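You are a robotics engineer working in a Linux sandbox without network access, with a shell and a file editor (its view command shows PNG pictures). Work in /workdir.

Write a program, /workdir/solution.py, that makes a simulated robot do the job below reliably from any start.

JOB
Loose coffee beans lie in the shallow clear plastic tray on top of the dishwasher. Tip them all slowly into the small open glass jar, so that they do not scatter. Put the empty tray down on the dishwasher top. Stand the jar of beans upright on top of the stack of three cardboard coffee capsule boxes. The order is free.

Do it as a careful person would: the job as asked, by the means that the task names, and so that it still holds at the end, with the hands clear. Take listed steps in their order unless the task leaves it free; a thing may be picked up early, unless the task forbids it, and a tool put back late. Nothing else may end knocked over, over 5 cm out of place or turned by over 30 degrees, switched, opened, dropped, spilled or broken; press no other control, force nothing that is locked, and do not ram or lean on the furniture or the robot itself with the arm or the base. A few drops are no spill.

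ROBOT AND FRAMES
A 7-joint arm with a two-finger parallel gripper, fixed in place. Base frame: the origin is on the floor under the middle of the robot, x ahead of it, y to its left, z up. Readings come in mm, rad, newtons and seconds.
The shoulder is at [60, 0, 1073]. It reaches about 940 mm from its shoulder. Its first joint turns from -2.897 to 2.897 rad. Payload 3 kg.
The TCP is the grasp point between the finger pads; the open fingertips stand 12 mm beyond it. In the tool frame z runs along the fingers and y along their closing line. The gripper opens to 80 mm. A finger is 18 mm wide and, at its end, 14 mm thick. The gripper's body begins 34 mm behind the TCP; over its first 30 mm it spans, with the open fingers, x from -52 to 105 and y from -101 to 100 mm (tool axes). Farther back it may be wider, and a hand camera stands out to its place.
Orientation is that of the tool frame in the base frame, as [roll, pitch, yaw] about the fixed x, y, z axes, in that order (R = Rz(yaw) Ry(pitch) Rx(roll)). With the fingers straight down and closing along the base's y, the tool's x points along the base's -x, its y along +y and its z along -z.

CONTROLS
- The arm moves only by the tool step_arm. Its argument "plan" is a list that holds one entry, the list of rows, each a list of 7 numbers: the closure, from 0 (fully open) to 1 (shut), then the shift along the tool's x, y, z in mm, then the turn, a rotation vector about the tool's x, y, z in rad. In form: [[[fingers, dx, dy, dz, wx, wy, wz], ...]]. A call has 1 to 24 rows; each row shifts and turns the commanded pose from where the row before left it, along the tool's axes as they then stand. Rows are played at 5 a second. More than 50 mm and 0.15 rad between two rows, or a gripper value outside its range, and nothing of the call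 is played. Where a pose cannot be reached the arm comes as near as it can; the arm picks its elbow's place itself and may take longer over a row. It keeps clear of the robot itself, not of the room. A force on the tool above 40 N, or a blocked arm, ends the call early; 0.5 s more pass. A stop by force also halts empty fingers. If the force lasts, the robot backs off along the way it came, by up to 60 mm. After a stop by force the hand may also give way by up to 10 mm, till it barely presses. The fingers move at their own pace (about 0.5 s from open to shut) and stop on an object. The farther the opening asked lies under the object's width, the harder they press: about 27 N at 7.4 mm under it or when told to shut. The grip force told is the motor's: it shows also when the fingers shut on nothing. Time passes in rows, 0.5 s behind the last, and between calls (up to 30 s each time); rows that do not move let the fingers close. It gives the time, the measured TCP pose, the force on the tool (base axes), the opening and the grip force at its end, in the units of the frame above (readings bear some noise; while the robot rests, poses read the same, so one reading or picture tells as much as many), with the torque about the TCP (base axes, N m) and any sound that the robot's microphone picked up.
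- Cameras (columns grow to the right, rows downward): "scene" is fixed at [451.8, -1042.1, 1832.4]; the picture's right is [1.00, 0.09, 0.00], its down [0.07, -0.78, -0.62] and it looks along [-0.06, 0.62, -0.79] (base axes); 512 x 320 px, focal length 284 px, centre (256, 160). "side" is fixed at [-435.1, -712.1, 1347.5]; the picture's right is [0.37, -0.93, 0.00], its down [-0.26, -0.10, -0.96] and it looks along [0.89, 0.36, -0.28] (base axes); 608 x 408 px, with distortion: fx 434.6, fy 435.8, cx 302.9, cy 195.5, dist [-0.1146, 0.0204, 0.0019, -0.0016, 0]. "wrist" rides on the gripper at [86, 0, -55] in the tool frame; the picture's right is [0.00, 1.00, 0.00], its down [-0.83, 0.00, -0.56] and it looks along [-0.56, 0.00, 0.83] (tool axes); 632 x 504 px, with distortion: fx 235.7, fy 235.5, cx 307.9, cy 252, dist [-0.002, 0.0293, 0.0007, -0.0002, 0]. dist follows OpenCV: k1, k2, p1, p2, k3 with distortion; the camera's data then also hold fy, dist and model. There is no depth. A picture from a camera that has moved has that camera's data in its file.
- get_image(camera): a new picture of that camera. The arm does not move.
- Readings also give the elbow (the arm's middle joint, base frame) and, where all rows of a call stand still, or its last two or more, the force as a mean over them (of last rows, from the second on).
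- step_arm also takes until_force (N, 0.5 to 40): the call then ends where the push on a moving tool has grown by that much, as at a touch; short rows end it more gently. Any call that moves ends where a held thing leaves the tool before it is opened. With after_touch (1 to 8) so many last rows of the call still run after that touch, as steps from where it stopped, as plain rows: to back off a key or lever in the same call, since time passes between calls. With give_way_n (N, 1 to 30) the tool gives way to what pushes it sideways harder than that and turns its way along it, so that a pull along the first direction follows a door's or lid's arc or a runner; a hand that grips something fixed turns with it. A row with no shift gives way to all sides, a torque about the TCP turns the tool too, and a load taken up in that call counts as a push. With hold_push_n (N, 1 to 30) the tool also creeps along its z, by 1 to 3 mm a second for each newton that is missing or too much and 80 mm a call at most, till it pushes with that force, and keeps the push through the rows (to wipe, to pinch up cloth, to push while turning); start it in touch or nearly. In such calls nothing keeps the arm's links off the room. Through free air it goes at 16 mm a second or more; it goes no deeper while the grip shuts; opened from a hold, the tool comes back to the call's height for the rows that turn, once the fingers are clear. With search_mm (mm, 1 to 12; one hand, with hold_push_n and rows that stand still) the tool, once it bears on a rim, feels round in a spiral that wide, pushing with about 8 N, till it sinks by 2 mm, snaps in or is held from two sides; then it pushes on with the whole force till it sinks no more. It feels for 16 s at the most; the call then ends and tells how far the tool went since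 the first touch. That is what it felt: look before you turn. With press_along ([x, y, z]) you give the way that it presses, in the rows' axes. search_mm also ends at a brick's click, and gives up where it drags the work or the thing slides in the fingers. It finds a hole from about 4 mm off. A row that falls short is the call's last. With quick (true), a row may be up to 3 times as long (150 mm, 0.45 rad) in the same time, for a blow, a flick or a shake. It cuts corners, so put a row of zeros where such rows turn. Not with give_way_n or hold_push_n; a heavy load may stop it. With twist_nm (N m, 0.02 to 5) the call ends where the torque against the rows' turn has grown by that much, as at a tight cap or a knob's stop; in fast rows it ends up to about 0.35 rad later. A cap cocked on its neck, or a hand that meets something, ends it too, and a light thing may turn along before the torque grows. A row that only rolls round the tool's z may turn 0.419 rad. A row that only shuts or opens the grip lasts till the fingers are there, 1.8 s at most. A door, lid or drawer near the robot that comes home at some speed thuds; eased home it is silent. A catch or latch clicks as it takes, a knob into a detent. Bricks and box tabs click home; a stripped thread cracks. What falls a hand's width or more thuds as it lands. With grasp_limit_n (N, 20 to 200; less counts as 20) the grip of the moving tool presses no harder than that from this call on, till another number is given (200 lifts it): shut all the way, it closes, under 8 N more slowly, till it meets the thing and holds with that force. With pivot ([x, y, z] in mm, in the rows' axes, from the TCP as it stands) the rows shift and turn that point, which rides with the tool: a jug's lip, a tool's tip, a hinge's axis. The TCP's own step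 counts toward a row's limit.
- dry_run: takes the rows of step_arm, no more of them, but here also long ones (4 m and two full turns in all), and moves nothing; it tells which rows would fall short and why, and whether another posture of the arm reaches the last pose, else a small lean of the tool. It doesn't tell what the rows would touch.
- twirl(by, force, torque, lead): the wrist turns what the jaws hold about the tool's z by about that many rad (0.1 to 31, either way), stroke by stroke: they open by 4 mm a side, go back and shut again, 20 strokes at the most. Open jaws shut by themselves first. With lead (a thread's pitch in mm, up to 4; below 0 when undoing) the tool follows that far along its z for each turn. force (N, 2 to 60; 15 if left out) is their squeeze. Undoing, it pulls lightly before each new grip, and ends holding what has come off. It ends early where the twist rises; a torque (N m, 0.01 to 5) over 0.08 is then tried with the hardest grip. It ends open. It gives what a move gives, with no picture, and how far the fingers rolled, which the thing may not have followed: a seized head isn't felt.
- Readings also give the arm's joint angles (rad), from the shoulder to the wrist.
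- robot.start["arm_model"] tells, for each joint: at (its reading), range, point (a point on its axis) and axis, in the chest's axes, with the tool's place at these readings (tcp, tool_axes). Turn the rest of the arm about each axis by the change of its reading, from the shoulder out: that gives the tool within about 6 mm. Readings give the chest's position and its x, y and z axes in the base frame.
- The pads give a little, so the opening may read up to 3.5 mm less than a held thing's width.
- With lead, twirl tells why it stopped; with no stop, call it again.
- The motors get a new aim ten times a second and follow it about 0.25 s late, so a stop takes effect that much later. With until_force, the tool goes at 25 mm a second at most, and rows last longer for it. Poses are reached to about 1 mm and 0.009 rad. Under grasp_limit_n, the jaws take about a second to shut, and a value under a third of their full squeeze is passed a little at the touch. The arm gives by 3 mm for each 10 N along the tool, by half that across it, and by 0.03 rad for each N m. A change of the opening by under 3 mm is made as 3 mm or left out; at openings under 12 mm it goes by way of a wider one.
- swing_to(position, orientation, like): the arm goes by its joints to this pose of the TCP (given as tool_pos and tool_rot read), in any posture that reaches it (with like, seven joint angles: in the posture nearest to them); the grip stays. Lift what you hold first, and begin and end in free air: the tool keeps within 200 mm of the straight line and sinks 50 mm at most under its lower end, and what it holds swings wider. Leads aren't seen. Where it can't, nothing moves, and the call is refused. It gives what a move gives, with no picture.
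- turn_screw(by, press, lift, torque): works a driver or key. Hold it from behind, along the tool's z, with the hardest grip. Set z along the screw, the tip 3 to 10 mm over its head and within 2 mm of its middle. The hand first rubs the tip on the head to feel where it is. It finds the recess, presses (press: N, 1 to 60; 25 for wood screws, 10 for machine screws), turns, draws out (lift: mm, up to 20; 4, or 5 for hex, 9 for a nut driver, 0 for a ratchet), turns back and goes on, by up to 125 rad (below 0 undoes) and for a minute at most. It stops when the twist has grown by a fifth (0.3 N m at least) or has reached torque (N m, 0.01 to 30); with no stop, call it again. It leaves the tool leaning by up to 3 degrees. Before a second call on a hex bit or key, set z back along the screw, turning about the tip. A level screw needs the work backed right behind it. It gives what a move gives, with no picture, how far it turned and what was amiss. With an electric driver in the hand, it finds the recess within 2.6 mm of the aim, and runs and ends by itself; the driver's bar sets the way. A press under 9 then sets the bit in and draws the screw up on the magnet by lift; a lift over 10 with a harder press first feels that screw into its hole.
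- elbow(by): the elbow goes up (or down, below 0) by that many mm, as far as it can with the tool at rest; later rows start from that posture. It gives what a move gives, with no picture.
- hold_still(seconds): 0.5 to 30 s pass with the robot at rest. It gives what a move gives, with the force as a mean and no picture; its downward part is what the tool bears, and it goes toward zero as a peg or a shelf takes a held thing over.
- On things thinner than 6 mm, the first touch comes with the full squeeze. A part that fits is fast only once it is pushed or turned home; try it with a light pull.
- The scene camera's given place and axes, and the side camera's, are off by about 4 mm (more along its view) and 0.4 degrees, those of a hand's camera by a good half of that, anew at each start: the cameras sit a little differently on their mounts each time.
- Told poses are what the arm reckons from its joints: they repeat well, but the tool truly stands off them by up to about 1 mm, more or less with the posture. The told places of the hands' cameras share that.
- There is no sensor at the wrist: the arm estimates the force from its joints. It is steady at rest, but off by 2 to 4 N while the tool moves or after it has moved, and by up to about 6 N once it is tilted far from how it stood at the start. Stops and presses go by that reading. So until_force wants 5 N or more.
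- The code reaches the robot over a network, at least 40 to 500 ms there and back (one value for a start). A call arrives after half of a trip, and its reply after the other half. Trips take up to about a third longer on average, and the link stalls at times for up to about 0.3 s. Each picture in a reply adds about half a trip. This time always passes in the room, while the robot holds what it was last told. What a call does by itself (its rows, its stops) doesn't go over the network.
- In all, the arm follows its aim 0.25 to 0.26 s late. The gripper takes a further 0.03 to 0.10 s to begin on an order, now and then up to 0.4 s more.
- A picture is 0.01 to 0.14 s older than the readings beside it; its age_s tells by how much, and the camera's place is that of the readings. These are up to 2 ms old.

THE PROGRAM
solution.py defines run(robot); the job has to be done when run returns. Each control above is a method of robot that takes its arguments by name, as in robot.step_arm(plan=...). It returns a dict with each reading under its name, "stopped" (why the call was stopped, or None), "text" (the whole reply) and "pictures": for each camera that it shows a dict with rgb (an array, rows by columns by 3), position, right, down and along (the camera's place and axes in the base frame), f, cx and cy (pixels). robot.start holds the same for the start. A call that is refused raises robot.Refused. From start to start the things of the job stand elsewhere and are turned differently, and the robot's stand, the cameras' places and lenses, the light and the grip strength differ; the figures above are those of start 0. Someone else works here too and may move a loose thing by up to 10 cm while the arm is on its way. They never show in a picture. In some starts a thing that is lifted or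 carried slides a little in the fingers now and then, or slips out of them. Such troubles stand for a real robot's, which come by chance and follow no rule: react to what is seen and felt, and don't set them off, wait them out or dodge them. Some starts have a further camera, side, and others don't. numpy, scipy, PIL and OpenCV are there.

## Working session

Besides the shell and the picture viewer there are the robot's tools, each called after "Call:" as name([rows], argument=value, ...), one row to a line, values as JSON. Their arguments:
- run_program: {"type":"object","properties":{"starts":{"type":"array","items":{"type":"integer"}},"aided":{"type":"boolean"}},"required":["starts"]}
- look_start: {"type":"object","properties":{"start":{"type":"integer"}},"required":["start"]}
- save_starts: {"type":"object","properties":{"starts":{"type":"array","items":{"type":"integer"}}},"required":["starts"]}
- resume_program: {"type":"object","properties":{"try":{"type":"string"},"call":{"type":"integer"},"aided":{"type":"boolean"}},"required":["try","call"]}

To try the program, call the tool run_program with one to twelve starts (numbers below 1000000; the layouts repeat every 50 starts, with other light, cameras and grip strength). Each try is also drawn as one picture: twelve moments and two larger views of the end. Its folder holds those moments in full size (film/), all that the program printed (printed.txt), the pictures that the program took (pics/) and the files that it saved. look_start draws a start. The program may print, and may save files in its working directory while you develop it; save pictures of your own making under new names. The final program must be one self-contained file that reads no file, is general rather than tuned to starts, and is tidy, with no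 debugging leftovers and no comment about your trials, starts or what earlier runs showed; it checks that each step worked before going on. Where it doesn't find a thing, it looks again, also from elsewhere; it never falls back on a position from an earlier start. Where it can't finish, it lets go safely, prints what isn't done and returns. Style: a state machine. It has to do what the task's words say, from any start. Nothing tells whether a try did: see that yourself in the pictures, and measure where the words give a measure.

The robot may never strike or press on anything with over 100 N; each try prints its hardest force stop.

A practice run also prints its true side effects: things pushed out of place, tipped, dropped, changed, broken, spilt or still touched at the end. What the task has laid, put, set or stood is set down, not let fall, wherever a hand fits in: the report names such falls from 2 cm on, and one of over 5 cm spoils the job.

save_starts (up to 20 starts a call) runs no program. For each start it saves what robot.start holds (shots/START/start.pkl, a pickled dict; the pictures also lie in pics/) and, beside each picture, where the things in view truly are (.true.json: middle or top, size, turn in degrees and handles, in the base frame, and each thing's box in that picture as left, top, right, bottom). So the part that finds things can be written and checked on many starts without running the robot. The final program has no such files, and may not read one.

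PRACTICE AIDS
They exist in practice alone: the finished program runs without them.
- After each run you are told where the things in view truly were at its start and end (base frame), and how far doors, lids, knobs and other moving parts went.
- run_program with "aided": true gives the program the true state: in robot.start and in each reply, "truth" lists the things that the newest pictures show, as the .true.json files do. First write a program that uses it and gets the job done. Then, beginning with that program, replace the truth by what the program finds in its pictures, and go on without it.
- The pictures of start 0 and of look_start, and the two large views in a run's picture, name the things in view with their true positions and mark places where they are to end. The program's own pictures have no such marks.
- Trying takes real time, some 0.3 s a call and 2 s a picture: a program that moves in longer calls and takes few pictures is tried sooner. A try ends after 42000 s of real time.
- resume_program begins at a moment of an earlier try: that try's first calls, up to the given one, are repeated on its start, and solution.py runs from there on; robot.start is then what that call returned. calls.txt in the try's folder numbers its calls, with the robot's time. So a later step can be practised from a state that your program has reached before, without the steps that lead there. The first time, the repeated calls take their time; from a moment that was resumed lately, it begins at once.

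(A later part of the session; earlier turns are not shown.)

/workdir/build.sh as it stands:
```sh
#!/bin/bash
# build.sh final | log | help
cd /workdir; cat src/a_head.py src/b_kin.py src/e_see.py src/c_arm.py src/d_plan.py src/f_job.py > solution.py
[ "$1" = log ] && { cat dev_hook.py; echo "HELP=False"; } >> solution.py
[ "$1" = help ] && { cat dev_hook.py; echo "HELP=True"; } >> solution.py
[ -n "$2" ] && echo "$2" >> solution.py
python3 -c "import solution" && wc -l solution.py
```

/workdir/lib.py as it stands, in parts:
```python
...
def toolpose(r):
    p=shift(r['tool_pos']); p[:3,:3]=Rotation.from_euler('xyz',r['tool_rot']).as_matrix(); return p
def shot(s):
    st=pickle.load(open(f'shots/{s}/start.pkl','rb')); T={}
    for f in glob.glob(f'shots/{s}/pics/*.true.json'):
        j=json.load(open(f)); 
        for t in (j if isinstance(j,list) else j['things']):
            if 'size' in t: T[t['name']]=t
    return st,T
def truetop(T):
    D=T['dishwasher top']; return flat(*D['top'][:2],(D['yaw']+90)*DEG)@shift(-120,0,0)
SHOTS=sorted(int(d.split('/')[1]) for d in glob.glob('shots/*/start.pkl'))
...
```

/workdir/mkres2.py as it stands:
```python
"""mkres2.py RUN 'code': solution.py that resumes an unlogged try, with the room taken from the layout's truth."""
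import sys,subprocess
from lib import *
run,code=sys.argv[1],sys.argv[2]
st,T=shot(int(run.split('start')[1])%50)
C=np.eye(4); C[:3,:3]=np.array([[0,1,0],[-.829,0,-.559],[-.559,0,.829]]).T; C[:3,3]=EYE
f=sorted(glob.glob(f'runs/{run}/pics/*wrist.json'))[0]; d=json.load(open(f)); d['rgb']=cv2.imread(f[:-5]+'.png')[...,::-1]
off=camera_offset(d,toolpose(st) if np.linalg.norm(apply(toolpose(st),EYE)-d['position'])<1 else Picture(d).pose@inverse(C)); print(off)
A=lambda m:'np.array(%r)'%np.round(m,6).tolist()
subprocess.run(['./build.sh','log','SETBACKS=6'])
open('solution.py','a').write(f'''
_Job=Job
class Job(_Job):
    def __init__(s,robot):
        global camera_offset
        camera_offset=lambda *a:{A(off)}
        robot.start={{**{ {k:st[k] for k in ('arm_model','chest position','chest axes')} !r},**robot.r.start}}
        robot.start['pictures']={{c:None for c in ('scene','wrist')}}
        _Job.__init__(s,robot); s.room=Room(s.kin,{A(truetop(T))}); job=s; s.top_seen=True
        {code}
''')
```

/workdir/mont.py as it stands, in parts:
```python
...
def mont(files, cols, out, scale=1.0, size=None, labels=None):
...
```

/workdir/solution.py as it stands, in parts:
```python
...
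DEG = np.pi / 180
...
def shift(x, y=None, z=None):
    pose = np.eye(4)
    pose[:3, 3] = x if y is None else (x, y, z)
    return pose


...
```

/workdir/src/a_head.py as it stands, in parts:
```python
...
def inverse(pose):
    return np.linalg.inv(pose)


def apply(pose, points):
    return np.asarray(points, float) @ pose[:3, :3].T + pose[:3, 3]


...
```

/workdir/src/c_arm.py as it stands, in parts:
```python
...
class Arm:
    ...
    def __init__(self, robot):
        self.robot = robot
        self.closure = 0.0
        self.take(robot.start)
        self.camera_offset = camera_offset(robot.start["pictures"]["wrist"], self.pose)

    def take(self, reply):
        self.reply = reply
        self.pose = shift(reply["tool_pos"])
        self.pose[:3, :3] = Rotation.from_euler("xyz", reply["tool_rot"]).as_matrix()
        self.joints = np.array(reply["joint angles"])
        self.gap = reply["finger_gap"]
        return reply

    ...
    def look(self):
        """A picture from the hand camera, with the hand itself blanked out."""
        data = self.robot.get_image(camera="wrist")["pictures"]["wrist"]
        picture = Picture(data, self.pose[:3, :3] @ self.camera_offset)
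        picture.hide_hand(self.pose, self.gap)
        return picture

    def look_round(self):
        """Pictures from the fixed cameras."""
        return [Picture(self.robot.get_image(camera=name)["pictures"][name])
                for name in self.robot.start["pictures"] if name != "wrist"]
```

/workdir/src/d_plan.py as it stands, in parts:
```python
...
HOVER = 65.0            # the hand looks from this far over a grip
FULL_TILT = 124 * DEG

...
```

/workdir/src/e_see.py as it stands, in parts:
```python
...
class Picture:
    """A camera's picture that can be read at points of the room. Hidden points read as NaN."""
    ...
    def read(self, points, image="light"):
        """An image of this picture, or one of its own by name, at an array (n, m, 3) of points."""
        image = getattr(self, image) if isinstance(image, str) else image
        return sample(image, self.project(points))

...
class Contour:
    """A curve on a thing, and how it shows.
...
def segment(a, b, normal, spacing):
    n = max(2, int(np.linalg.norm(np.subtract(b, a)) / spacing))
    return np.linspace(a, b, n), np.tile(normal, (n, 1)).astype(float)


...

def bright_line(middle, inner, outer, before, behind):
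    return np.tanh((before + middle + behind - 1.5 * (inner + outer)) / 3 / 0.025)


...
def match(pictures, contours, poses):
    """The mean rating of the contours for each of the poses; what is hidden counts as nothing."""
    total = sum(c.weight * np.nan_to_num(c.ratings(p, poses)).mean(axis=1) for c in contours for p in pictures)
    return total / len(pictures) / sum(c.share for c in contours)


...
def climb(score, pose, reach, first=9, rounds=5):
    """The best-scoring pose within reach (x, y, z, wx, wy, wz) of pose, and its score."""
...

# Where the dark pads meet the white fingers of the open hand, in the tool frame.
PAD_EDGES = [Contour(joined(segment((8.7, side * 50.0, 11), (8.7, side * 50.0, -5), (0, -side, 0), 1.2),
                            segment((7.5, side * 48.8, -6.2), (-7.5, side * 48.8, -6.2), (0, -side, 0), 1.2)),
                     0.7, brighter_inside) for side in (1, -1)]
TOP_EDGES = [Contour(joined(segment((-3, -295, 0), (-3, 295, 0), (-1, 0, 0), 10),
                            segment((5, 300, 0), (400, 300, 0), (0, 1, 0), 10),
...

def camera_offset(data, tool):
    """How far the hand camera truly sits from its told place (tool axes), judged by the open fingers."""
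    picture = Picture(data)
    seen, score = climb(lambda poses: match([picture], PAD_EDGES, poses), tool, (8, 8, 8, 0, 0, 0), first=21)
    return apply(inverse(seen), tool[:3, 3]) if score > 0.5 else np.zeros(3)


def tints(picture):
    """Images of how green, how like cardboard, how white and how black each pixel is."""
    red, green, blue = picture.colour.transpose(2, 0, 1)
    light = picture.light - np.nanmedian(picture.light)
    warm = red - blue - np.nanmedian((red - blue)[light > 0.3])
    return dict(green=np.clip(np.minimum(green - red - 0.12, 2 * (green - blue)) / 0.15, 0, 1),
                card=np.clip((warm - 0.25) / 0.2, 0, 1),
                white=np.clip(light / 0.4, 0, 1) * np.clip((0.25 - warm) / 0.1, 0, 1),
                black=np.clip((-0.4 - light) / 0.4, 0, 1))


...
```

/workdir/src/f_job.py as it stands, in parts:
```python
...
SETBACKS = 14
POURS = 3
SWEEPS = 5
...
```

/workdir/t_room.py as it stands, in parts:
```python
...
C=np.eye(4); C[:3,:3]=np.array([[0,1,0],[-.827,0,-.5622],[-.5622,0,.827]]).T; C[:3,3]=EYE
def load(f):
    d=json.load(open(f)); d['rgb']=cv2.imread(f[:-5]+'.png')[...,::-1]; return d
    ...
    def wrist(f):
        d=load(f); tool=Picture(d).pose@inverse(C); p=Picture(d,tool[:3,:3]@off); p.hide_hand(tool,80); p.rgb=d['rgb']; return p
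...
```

View /workdir/v/st.png

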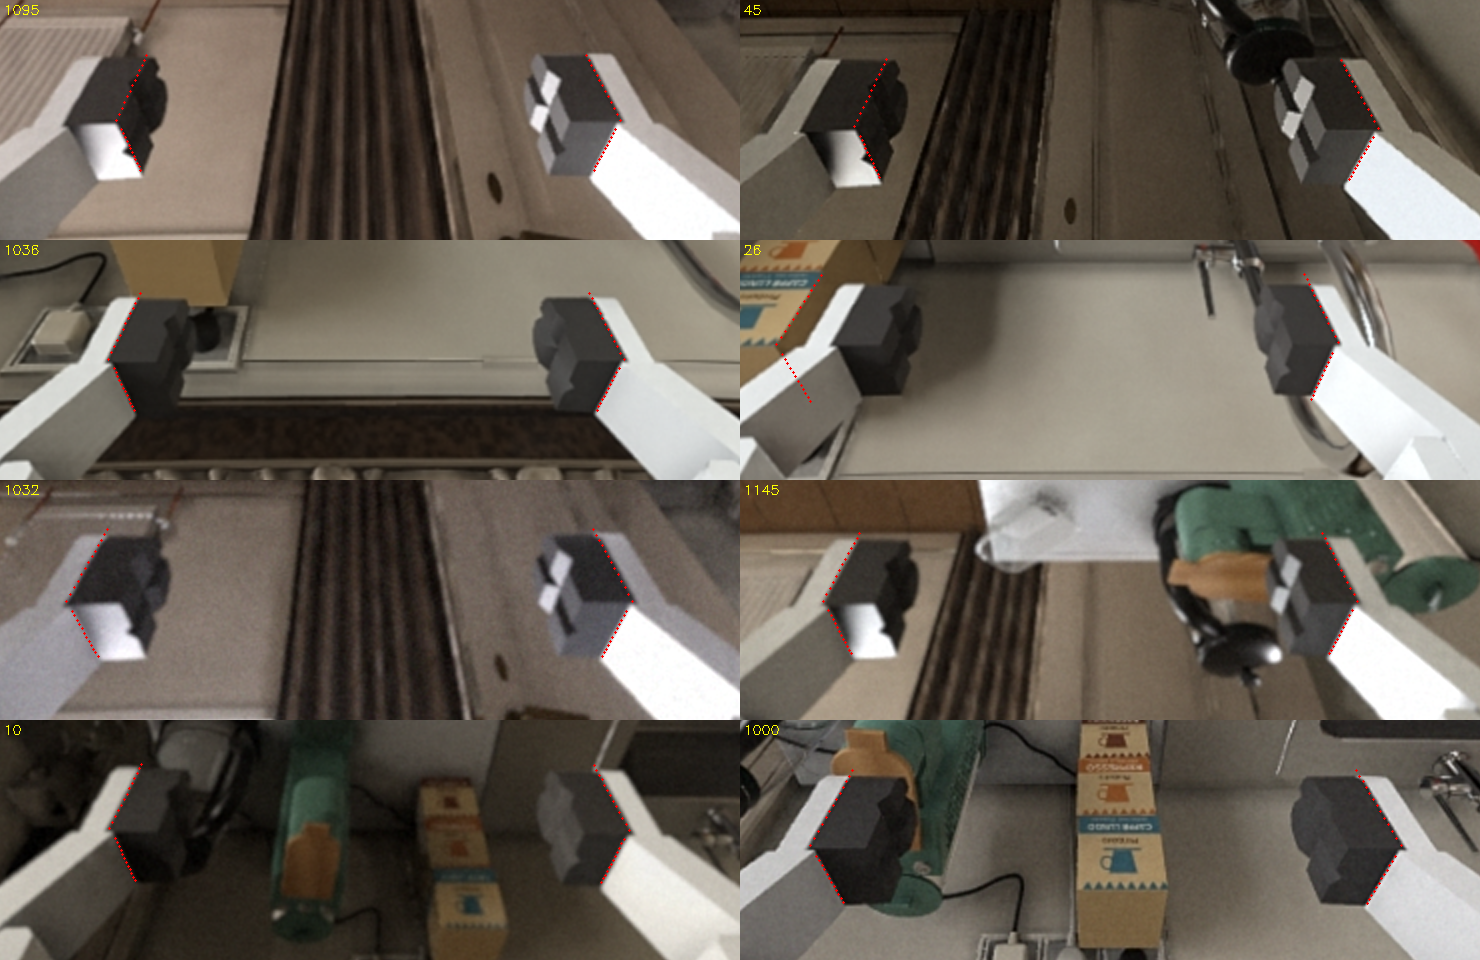

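```bash
cd /workdir && python3 - <<'E'
s=open('src/e_see.py').read()
old=s[s.index("def camera_offset("):s.index("def tints(")]
new='''def fit_camera(data, tool):
    """How far the hand camera sits from its told place (tool axes), judged by the open fingers, and the score."""
    picture = Picture(data)
    mount = inverse(picture.pose) @ tool
    seen, score = climb(lambda poses: match([picture], PAD_EDGES, poses @ mount), picture.pose,
                        (9, 9, 18, 0, 0, 0), first=25)
    return apply(inverse(seen @ mount), tool[:3, 3]), score


'''
open('src/e_see.py','w').write(s.replace(old,new))
s=open('src/c_arm.py').read()
s=s.replace('''        self.take(robot.start)
        self.camera_offset = camera_offset(robot.start["pictures"]["wrist"], self.pose)
''','''        self.camera_offset, self.camera_score = np.zeros(3), 0.5
        self.take(robot.start)
''')
s=s.replace('''        """A picture from the hand camera, with the hand itself blanked out."""
        data = self.robot.get_image(camera="wrist")["pictures"]["wrist"]
''','''        """A picture from the hand camera, with the hand itself blanked out.

        The camera's place is fitted anew until a picture has shown the open fingers free of glare.
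        """
        data = self.robot.get_image(camera="wrist")["pictures"]["wrist"]
        if self.camera_score < 0.88 and self.gap > 79:
            offset, score = fit_camera(data, self.pose)
            if score > self.camera_score:
                self.camera_offset, self.camera_score = offset, score
''')
open('src/c_arm.py','w').write(s)
s=open('lib.py').read(); open('lib.py','w').write(s+"def camera_offset(d,t): return fit_camera(d,t)[0]\n")
s=open('mkres2.py').read()
s=s.replace("        global camera_offset\n        camera_offset=lambda *a:{A(off)}\n","").replace("s.top_seen=True","s.top_seen=True; s.arm.camera_offset={A(off)}; s.arm.camera_score=1")
open('mkres2.py','w').write(s)
E
cat > t_cam.py <<'E'
from t_room import *
R=[];t0=time.time()
for n in SHOTS:
    st,T=shot(n); off,s=fit_camera(st['pictures']['wrist'],toolpose(st)); R.append([n,s,*(off@C[:3,:3])])
R=np.array(R); print('s each %.2f'%((time.time()-t0)/len(R))); print(R[np.argsort(R[:,1])[:12]]); g=R[R[:,1]>.88]; print(len(g),'sd',g[:,2:].std(axis=0),'mean',g[:,2:].mean(axis=0),'max',np.abs(g[:,2:]).max(axis=0))
for r in ('runs/038_start332','runs/038_start331','runs/037_start313'):
    print(r)
    for f in sorted(glob.glob(r+'/pics/*wrist.json'))[:7]:
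        d=load(f); off,s=fit_camera(d,Picture(d).pose@inverse(C)); print('  ',f[-14:-11],off,'%.2f'%s)
E
python3 t_cam.py
```

```text
s each 0.26
[[1032.      0.63   -4.17   -1.35   -7.13]
 [1082.      0.74   -4.6    -4.86   -9.01]
 [  32.      0.74   -1.36   -3.14   -2.91]
 [1045.      0.74   -5.11   -4.17   -1.41]
 [1095.      0.75   -2.87   -2.96   -9.09]
 [  45.      0.76   -4.5    -3.13   -5.81]
 [1145.      0.79   -4.66   -5.26  -13.58]
 [1132.      0.85   -2.02   -1.03   -0.65]
 [  53.      0.86    1.17    0.24   -5.06]
 [  33.      0.87   -1.92    1.32   -2.62]
 [  35.      0.88    0.79   -1.32   -3.47]
 [1020.      0.88    0.33    3.33    3.37]]
106 sd [1.51 1.44 2.86] mean [-0.13 -0.17 -0.72] max [ 4.4   3.28 12.  ]
runs/038_start332
   000 [2.36 2.48 0.36] 0.73
   001 [2.38 2.48 0.26] 0.72
   005 [2.56 2.11 0.49] 0.67
   008 [2.38 2.48 0.26] 0.83
   010 [10.21  7.22 -4.51] 0.71
   013 [2.49 2.16 0.33] 0.72
   016 [2.45 2.39 0.31] 0.71
runs/038_start331
   000 [ 0.06 -0.61  2.99] 0.89
   001 [ 0.06 -0.61  2.99] 0.88
   005 [-0.09 -0.61  2.89] 0.87
   008 [-0.01 -0.61  2.94] 0.89
   010 [ 0.06 -0.61  2.99] 0.88
   017 [-0.11 -0.61  2.99] 0.83
   020 [-0.14 -0.61  2.96] 0.85
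runs/037_start313
   000 [ 0.01 -1.55  2.16] 0.91
   001 [-0.03 -1.5   2.13] 0.91
   005 [-0.03 -1.55  2.13] 0.91
   008 [ 0.01 -1.55  2.16] 0.90
   010 [ 0.01 -1.59  2.16] 0.90
   013 [-0.06 -1.41  2.34] 0.73
   015 [ 0.05 -1.5   2.18] 0.88
```

```bash
cd /workdir && python3 - <<'E'
s=open('src/e_see.py').read()
old=s[s.index("def fit_camera("):s.index("def tints(")]
new='''def fit_camera(pictures):
    """How far the hand camera sits from its told place, judged by pictures of the open fingers (tool frame)."""
    told = pictures[-1].pose
    seen, score = climb(lambda poses: match(pictures, PAD_EDGES, told @ inverse(poses)), told, (9, 9, 18, 0, 0, 0), 25)
    return (seen - told)[:3, 3] if score > 0.5 else np.zeros(3)


'''
s=s.replace(old,new)
old=s[s.index("# Where the dark pads meet"):s.index("TOP_EDGES = ")]
new='''# Where the dark pads meet the white fingers of the open hand, in the tool frame. The pads' rear faces may glare.
PAD_EDGES = [Contour(segment(*np.multiply(ends, (1, side, 1)), (0, -side, 0), 1.2), 0.7, brighter_inside, weight)
             for ends, weight in ((((8.7, 50, 11), (8.7, 50, -5)), 3.0), (((7.5, 48.8, -6.2), (-7.5, 48.8, -6.2)), 1.0))
             for side in (1, -1)]
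'''
s=s.replace(old,new); open('src/e_see.py','w').write(s)
s=open('src/c_arm.py').read()
s=s.replace("        self.camera_offset, self.camera_score = np.zeros(3), 0.5\n","        self.camera_offset = np.zeros(3)\n        self.finger_views = []\n")
old=s[s.index('        """A picture from the hand camera, with'):s.index("        picture = Picture(data, self.pose")]
new='''        """A picture from the hand camera, with the hand itself blanked out. The first few also calibrate it."""
        data = self.robot.get_image(camera="wrist")["pictures"]["wrist"]
        if len(self.finger_views) < 5 and self.gap > 79:
            view = Picture(data)
            view.pose = inverse(self.pose) @ view.pose
            self.finger_views.append(view)
            self.camera_offset = fit_camera(self.finger_views)
'''
open('src/c_arm.py','w').write(s.replace(old,new))
s=open('lib.py').read().replace("def camera_offset(d,t): return fit_camera(d,t)[0]\n","def finger_view(d,t):\n    p=Picture(d); p.pose=inverse(t)@p.pose; return p\ndef camera_offset(d,t): return fit_camera([finger_view(d,t)])\n"); open('lib.py','w').write(s)
E
cat > t_cam.py <<'E'
from t_room import *
import importlib.util
spec=importlib.util.spec_from_file_location('old','v/final_C.py'); old=importlib.util.module_from_spec(spec); sys.modules['old']=old; spec.loader.exec_module(old)
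D=[]
for n in SHOTS:
    st,T=shot(n); a=camera_offset(st['pictures']['wrist'],toolpose(st)); b=old.camera_offset(st['pictures']['wrist'],toolpose(st)); D.append(a-b)
    if np.linalg.norm(a-b)>0.6 or n%50 in (32,45): print(n,a,b)
print('median change',np.median(D,axis=0))
for r in sorted(glob.glob('runs/03[78]_*')):
    V=[]; O=[]
    for f in sorted(glob.glob(r+'/pics/*wrist.json'))[1:6]:
        d=load(f); V.append(finger_view(d,Picture(d).pose@inverse(C)))
    a,b=fit_camera(V[:1]),fit_camera(V); print(r[-3:],b,'%.2f'%np.linalg.norm(a-b),end='; ')
    if '332' in r: print([fit_camera([v]) for v in V])
E
python3 t_cam.py; ./build.sh final; awk 'length>120' solution.py
```

```text
26 [  6.38   1.55 -10.06] [-1.7   6.35 -4.25]
32 [ 4.31 -1.4  -0.58] [ 4.2  -1.35 -0.65]
45 [-1.85  0.38  1.8 ] [ 5.8  -4.55 -3.  ]
1032 [-1.6   0.42 -0.06] [-1.65  0.55 -0.05]
1045 [-3.32 -0.05  5.79] [ 4.3  -5.1   1.15]
1082 [1.18 0.23 0.35] [1.1  0.3  0.15]
1095 [ 7.56 -3.01 -5.85] [ 7.55 -2.9  -5.9 ]
1132 [ 1.21 -2.06  0.14] [ 1.2  -2.05  0.05]
1145 [12.02 -4.76 -8.25] [ 3.45  0.45 -2.95]
median change [0.01 0.   0.13]
313 [-0.06 -1.55  2.34] 0.05; 314 [ 1.21  0.7  -1.45] 0.18; 315 [-1.73 -0.61  1.54] 0.07; 316 [ 0.66 -0.98  0.11] 0.10; 317 [ 0.57  1.17 -5.17] 0.11; 318 [ 0.99 -0.37  1.47] 0.21; 319 [1.34 0.42 2.27] 0.19; 320 [0.1  2.02 0.18] 0.14; 321 [-0.02 -1.03  0.78] 0.05; 322 [-1.11 -1.08  2.3 ] 0.15; 323 [-0.92  0.23 -2.32] 0.11; 324 [-1.16  1.83  0.46] 0.11; 325 [1.06 0.33 1.86] 0.11; 326 [ 1.04 -0.52 -1.45] 0.00; 327 [ 1.33 -0.84  1.13] 0.13; 328 [ 0.2   0.75 -1.79] 0.05; 329 [ 1.44  0.33 -3.78] 0.00; 330 [-0.93  2.67  0.62] 0.05; 331 [ 0.05 -0.61  3.09] 0.11; 332 [2.44 2.3  0.41] 0.15; [array([2.4 , 2.44, 0.39]), array([2.5 , 2.16, 0.57]), array([2.44, 2.39, 0.41]), array([2.42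, 1.97, 0.85]), array([2.56, 2.2 , 0.49])]
333 [ 1.62 -1.31 -2.64] 0.13; 334 [ 1.6   0.89 -1.86] 0.07; 1552 solution.py
```

```bash
cd /workdir && python3 - <<'E'
s=open('src/e_see.py').read()
s=s.replace("(0, -side, 0), 1.2), 0.7, brighter_inside, weight)","(0, -side, 0), 1.2), 0.7, far_brighter_inside, weight)")
s=s.replace('''def bright_line(''','''def far_brighter_inside(middle, inner, outer, before, behind):
    return np.tanh(1.5 * np.maximum(inner - outer, 0) ** 2)


def bright_line(''',1)
open('src/e_see.py','w').write(s)
s=open('t_cam.py').read()
s=s.replace("print('median change'","""S=[]
for n in SHOTS:
    st,T=shot(n); v=finger_view(st['pictures']['wrist'],toolpose(st)); o=fit_camera([v]); s=match([v],PAD_EDGES,shift(-o)[None])[0]
    far=lambda poses: np.where(np.linalg.norm((poses-v.pose)[:,:3,3]-o,axis=1)>5,match([v],PAD_EDGES,v.pose@inverse(poses)),0)
    S.append((n,s,climb(far,v.pose,(9,9,18,0,0,0),25)[1]))
S=np.array(S); print(S[np.argsort(S[:,1]-S[:,2])[:8]].T,S[:,1].min())
print('median change'""").replace("'runs/03[78]_*'","'runs/038_*33[12]'")
open('t_cam.py','w').write(s)
E
python3 t_cam.py; ./build.sh final; awk 'length>120' solution.py
```

```text
26 [  6.3    1.55 -10.11] [-1.7   6.35 -4.25]
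32 [ 4.32 -1.45 -0.69] [ 4.2  -1.35 -0.65]
45 [ 9.04  7.49 -4.85] [ 5.8  -4.55 -3.  ]
1032 [-1.58  0.24 -0.51] [-1.65  0.55 -0.05]
1045 [-3.37 -0.14  5.53] [ 4.3  -5.1   1.15]
1082 [1.21 0.19 0.14] [1.1  0.3  0.15]
1095 [-0.33  1.73 -1.02] [ 7.55 -2.9  -5.9 ]
1132 [ 1.14 -2.11 -0.01] [ 1.2  -2.05  0.05]
1145 [ 3.63  0.23 -3.08] [ 3.45  0.45 -2.95]
[[  45.   1132.   1145.   1095.   1032.    150.   1045.     32.  ]
 [   0.72    0.79    0.7     0.68    0.62    0.89    0.74    0.75]
 [   0.81    0.68    0.57    0.55    0.47    0.72    0.57    0.56]] 0.6222424507141113
median change [-0.06 -0.01  0.06]
331 [-0.11 -0.61  2.99] 0.00; 332 [2.43 2.3  0.18] 0.05; [array([2.43, 2.34, 0.18]), array([2.44, 2.2 , 0.41]), array([2.38, 2.34, 0.26]), array([2.44, 2.2 , 0.41]), array([2.47, 2.25, 0.2 ])]
1556 solution.py
```

```bash
cd /workdir && sed -i 's/told, (9, 9, 18, 0, 0, 0), 25)/told, (5, 5, 14, 0, 0, 0), 19)/' src/e_see.py && sed -i 's/(9,9,18,0,0,0),25/(5,5,14,0,0,0),19/' t_cam.py && python3 t_cam.py; ./build.sh final; awk 'length>120' solution.py; cp solution.py v/final_D.py; python3 - <<'E'
from t_room import *
for run in ('038_start327','038_start333'):
  print(run); o=[]; top=truetop(shot(int(run[-3:])%50)[1])
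  for f in sorted(glob.glob(f'runs/{run}/pics/*wrist.json'))[2:]:
    d=json.load(open(f)); cam=shift(d['position']); cam[:3,:3]=np.array([d['right'],d['down'],d['along']]).T; tool=cam@inverse(C)
    t=np.arccos(-tool[2,2].clip(-1,1))/DEG
    o.append('%s V(%.0f,%.0f,%.0f)'%(f[-14:-11],*apply(inverse(top),cam[:3,3])) if abs(t-20)<.7 or abs(t-35)<.7 else 'z%.0f'%(tool[2,3]-850))
  print(' '.join(o))
E
```

```text
26 [  6.35   1.56 -10.15] [-1.7   6.35 -4.25]
32 [ 4.31 -1.46 -0.72] [ 4.2  -1.35 -0.65]
45 [-1.85  0.31  1.68] [ 5.8  -4.55 -3.  ]
1032 [-1.65  0.28 -0.41] [-1.65  0.55 -0.05]
1045 [-3.33 -0.18  5.5 ] [ 4.3  -5.1   1.15]
1082 [1.16 0.21 0.2 ] [1.1  0.3  0.15]
1095 [-0.31  1.74 -1.03] [ 7.55 -2.9  -5.9 ]
1132 [ 1.16 -2.08 -0.03] [ 1.2  -2.05  0.05]
1145 [ 3.61  0.24 -3.07] [ 3.45  0.45 -2.95]
[[1145.   1095.   1032.   1045.   1082.     45.     19.   1007.  ]
 [   0.7     0.68    0.62    0.74    0.77    0.81    0.88    0.86]
 [   0.57    0.55    0.48    0.57    0.57    0.59    0.64    0.62]] 0.6224034428596497
median change [-0.07 -0.    0.06]
331 [-0.07 -0.62  3.01] 0.05; 332 [2.46 2.29 0.26] 0.15; [array([2.43, 2.33, 0.13]), array([2.44, 2.19, 0.36]), array([2.38, 2.33, 0.21]), array([2.5 , 2.19, 0.4 ]), array([2.49, 2.22, 0.17])]
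1556 solution.py
038_start327
010 V(115,21,500) 013 V(152,130,369) 015 V(130,-119,369) 018 V(88,-44,240) 021 V(241,200,370) 023 V(220,220,240) z114 z114 z49 z71 z134 z135 z136 z67 z122 z167 z188 z193 z194 z193 z191 z188 z180 z65 z131 z131 z132 z48 z48 z114 090 V(107,51,240) 092 V(219,221,239) z114 z114 z49 z71 z137 z138 z137 z73 z128 z173 z192 z196 z198 z195 z193 z188 z182 z71 z136 z135 z136 z136 z135 z50 z115 158 V(133,-170,240) 166 V(218,220,240) 168 V(415,225,526) z107 z107 z42 z63 z134 z311 z347 z347 z309 z373 196 V(372,226,527) 199 V(132,-170,240) 203 V(322,221,259) 205 V(201,232,261) 211 V(91,301,260) 213 V(91,140,259) 216 V(131,1,261) 218 V(112,-149,261)
038_start333
005 V(134,-10,500) 008 V(150,132,369) 011 V(130,-118,369) 013 V(70,-179,240) 016 V(102,172,240) z114 z114 z49 z71 z137 z137 z136 048 V(72,-179,240) 051 V(102,172,240) 053 V(150,132,369) 056 V(128,-118,370) 059 V(151,115,239) z114 z114 z49 z70 z139 z137 z138 z138 z139 z73 z129 z173 z188 z199 z197 z198 z195 z191 z184 z69 z136 z134 z133 z53 z53 z49 z115 138 V(104,-95,241) 140 V(100,180,240) z114 z114 z49 z71 z137 z138 z136 z71 z127 z171 z190 z197 z197 z193 z190 z187 z180 z70 z136 z136 z136 z49 z113 202 V(106,-97,240) 207 V(98,180,240) 210 V(414,225,526) z107 z107 z43 z64 z65 z188 z347 z348 z348 z307 z373 239 V(372,223,526) 245 V(105,-98,240) 248 V(321,223,257) 254 V(201,232,260) 256 V(90,303,260) 259 V(91,142,260) 261 V(130,2,259) 263 V(110,-148,260)
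```

```bash
cd /workdir && python3 - <<'E'
from t_room import *
tiles=[];labels=[]
for run,v in (('038_start327','090'),('038_start333','138')):
    fs=sorted(glob.glob(f'runs/{run}/pics/*wrist.json')); tl=[]
    for f in fs:
        d=json.load(open(f)); cam=np.eye(4); cam[:3,:3]=np.array([d['right'],d['down'],d['along']]).T; tl.append((cam@inverse(C))[2,2])
    k=next(i for i in range(len(fs)) if tl[i]>0 and tl[i+1]<tl[i])
    for f in fs[k-2:k+1]+[f'runs/{run}/pics/{v}_wrist.json']:
        im=cv2.imread(f[:-5]+'.png'); tiles.append(im[0:300,60:560].copy()); labels.append(run[-3:]+' '+f[-14:-11])
mont(tiles,4,'v/st.png',labels=labels)
E
```

```text
(no output)
```

View /workdir/v/st.png

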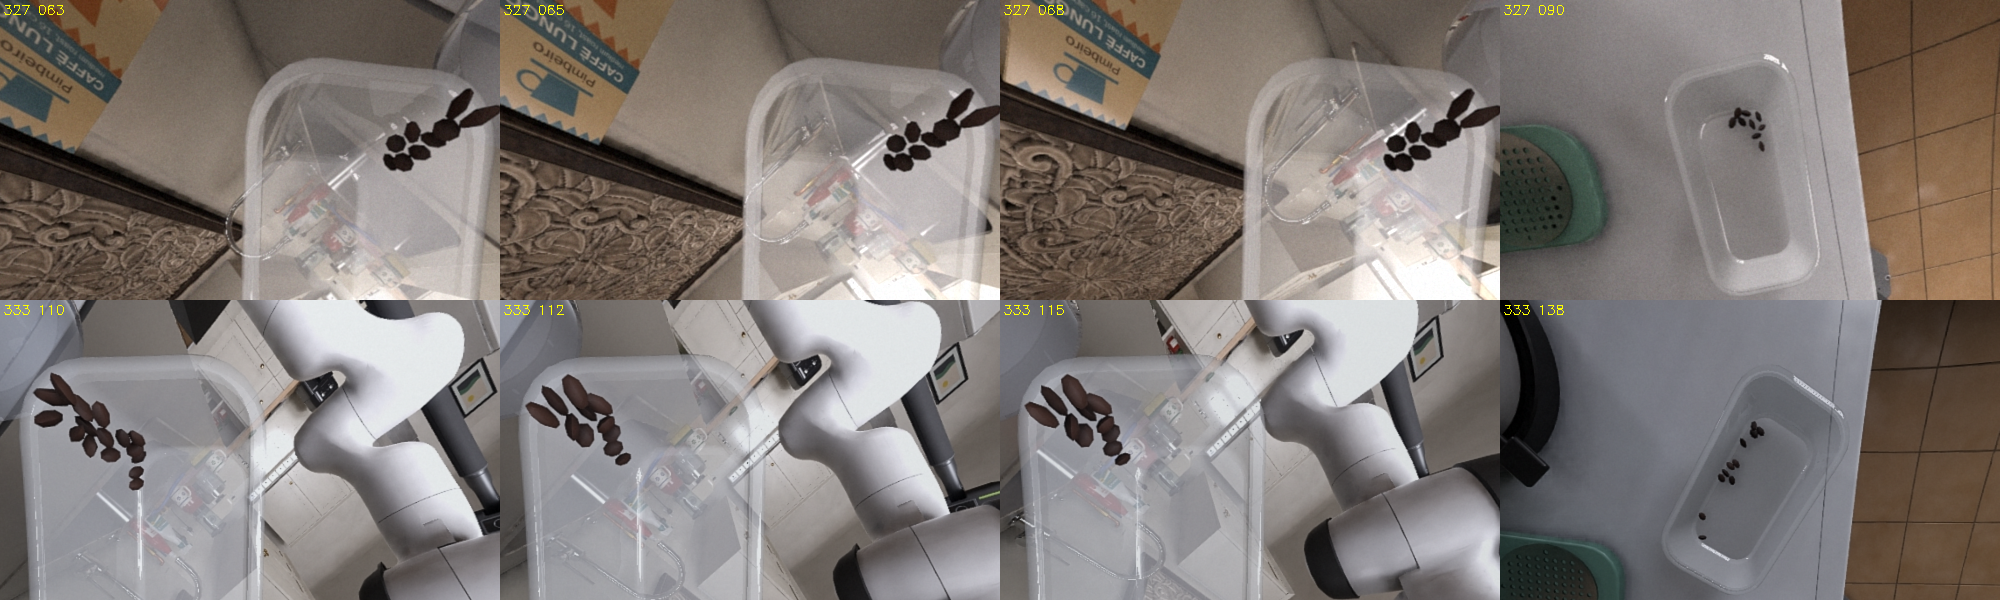

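```bash
cd /workdir && nproc && sed -i 's/^POURS = 3/POURS = 5/' src/f_job.py && (for k in 0 1 2 3; do OMP_NUM_THREADS=1 OPENBLAS_NUM_THREADS=1 timeout 280 python3 t_full.py $k 4 > v/full124_$k.txt 2>&1 & done; wait) ; sed -i 's/^FULL_TILT = 124/FULL_TILT = 133/' src/d_plan.py && (for k in 0 1 2 3; do OMP_NUM_THREADS=1 OPENBLAS_NUM_THREADS=1 timeout 280 python3 t_full.py $k 4 > v/full133_$k.txt 2>&1 & done; wait); python3 - <<'E'
import glob,re,numpy as np
for t in (124,133):
    L=[l for f in glob.glob(f'v/full{t}_*.txt') for l in open(f)]
    m=[float(x) for l in L for x in re.findall(r'tray (\d\.\d+)/',l)]
    print(t,len(L),'tray margins',np.sort(m)[:10],'median',np.median(m),'jar moves',sum(len(re.findall(r'jar \d',l))-1 for l in L),'trouble',[l[:200] for l in L if '!' in l or 'not' in l or 'Error' in l])
E
```

```text
2
124 50 tray margins [0.48 0.59 0.66 0.66 0.67 0.73 0.76 0.76 0.82 0.84] median 1.02 jar moves 21 trouble []
133 50 tray margins [0.29 0.36 0.54 0.59 0.63 0.64 0.66 0.67 0.72 0.73] median 0.99 jar moves 20 trouble []
```

```bash
cd /workdir && sed -i 's/^FULL_TILT = 133/FULL_TILT = 124/' src/d_plan.py && ./build.sh final && awk 'length>120' solution.py; cp solution.py v/final_D.py; python3 -m pyflakes solution.py 2>&1 | head; diff v/final_C.py solution.py | grep -c '^[<>]'
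```

```text
1556 solution.py
python3.13: No module named pyflakes
59
```

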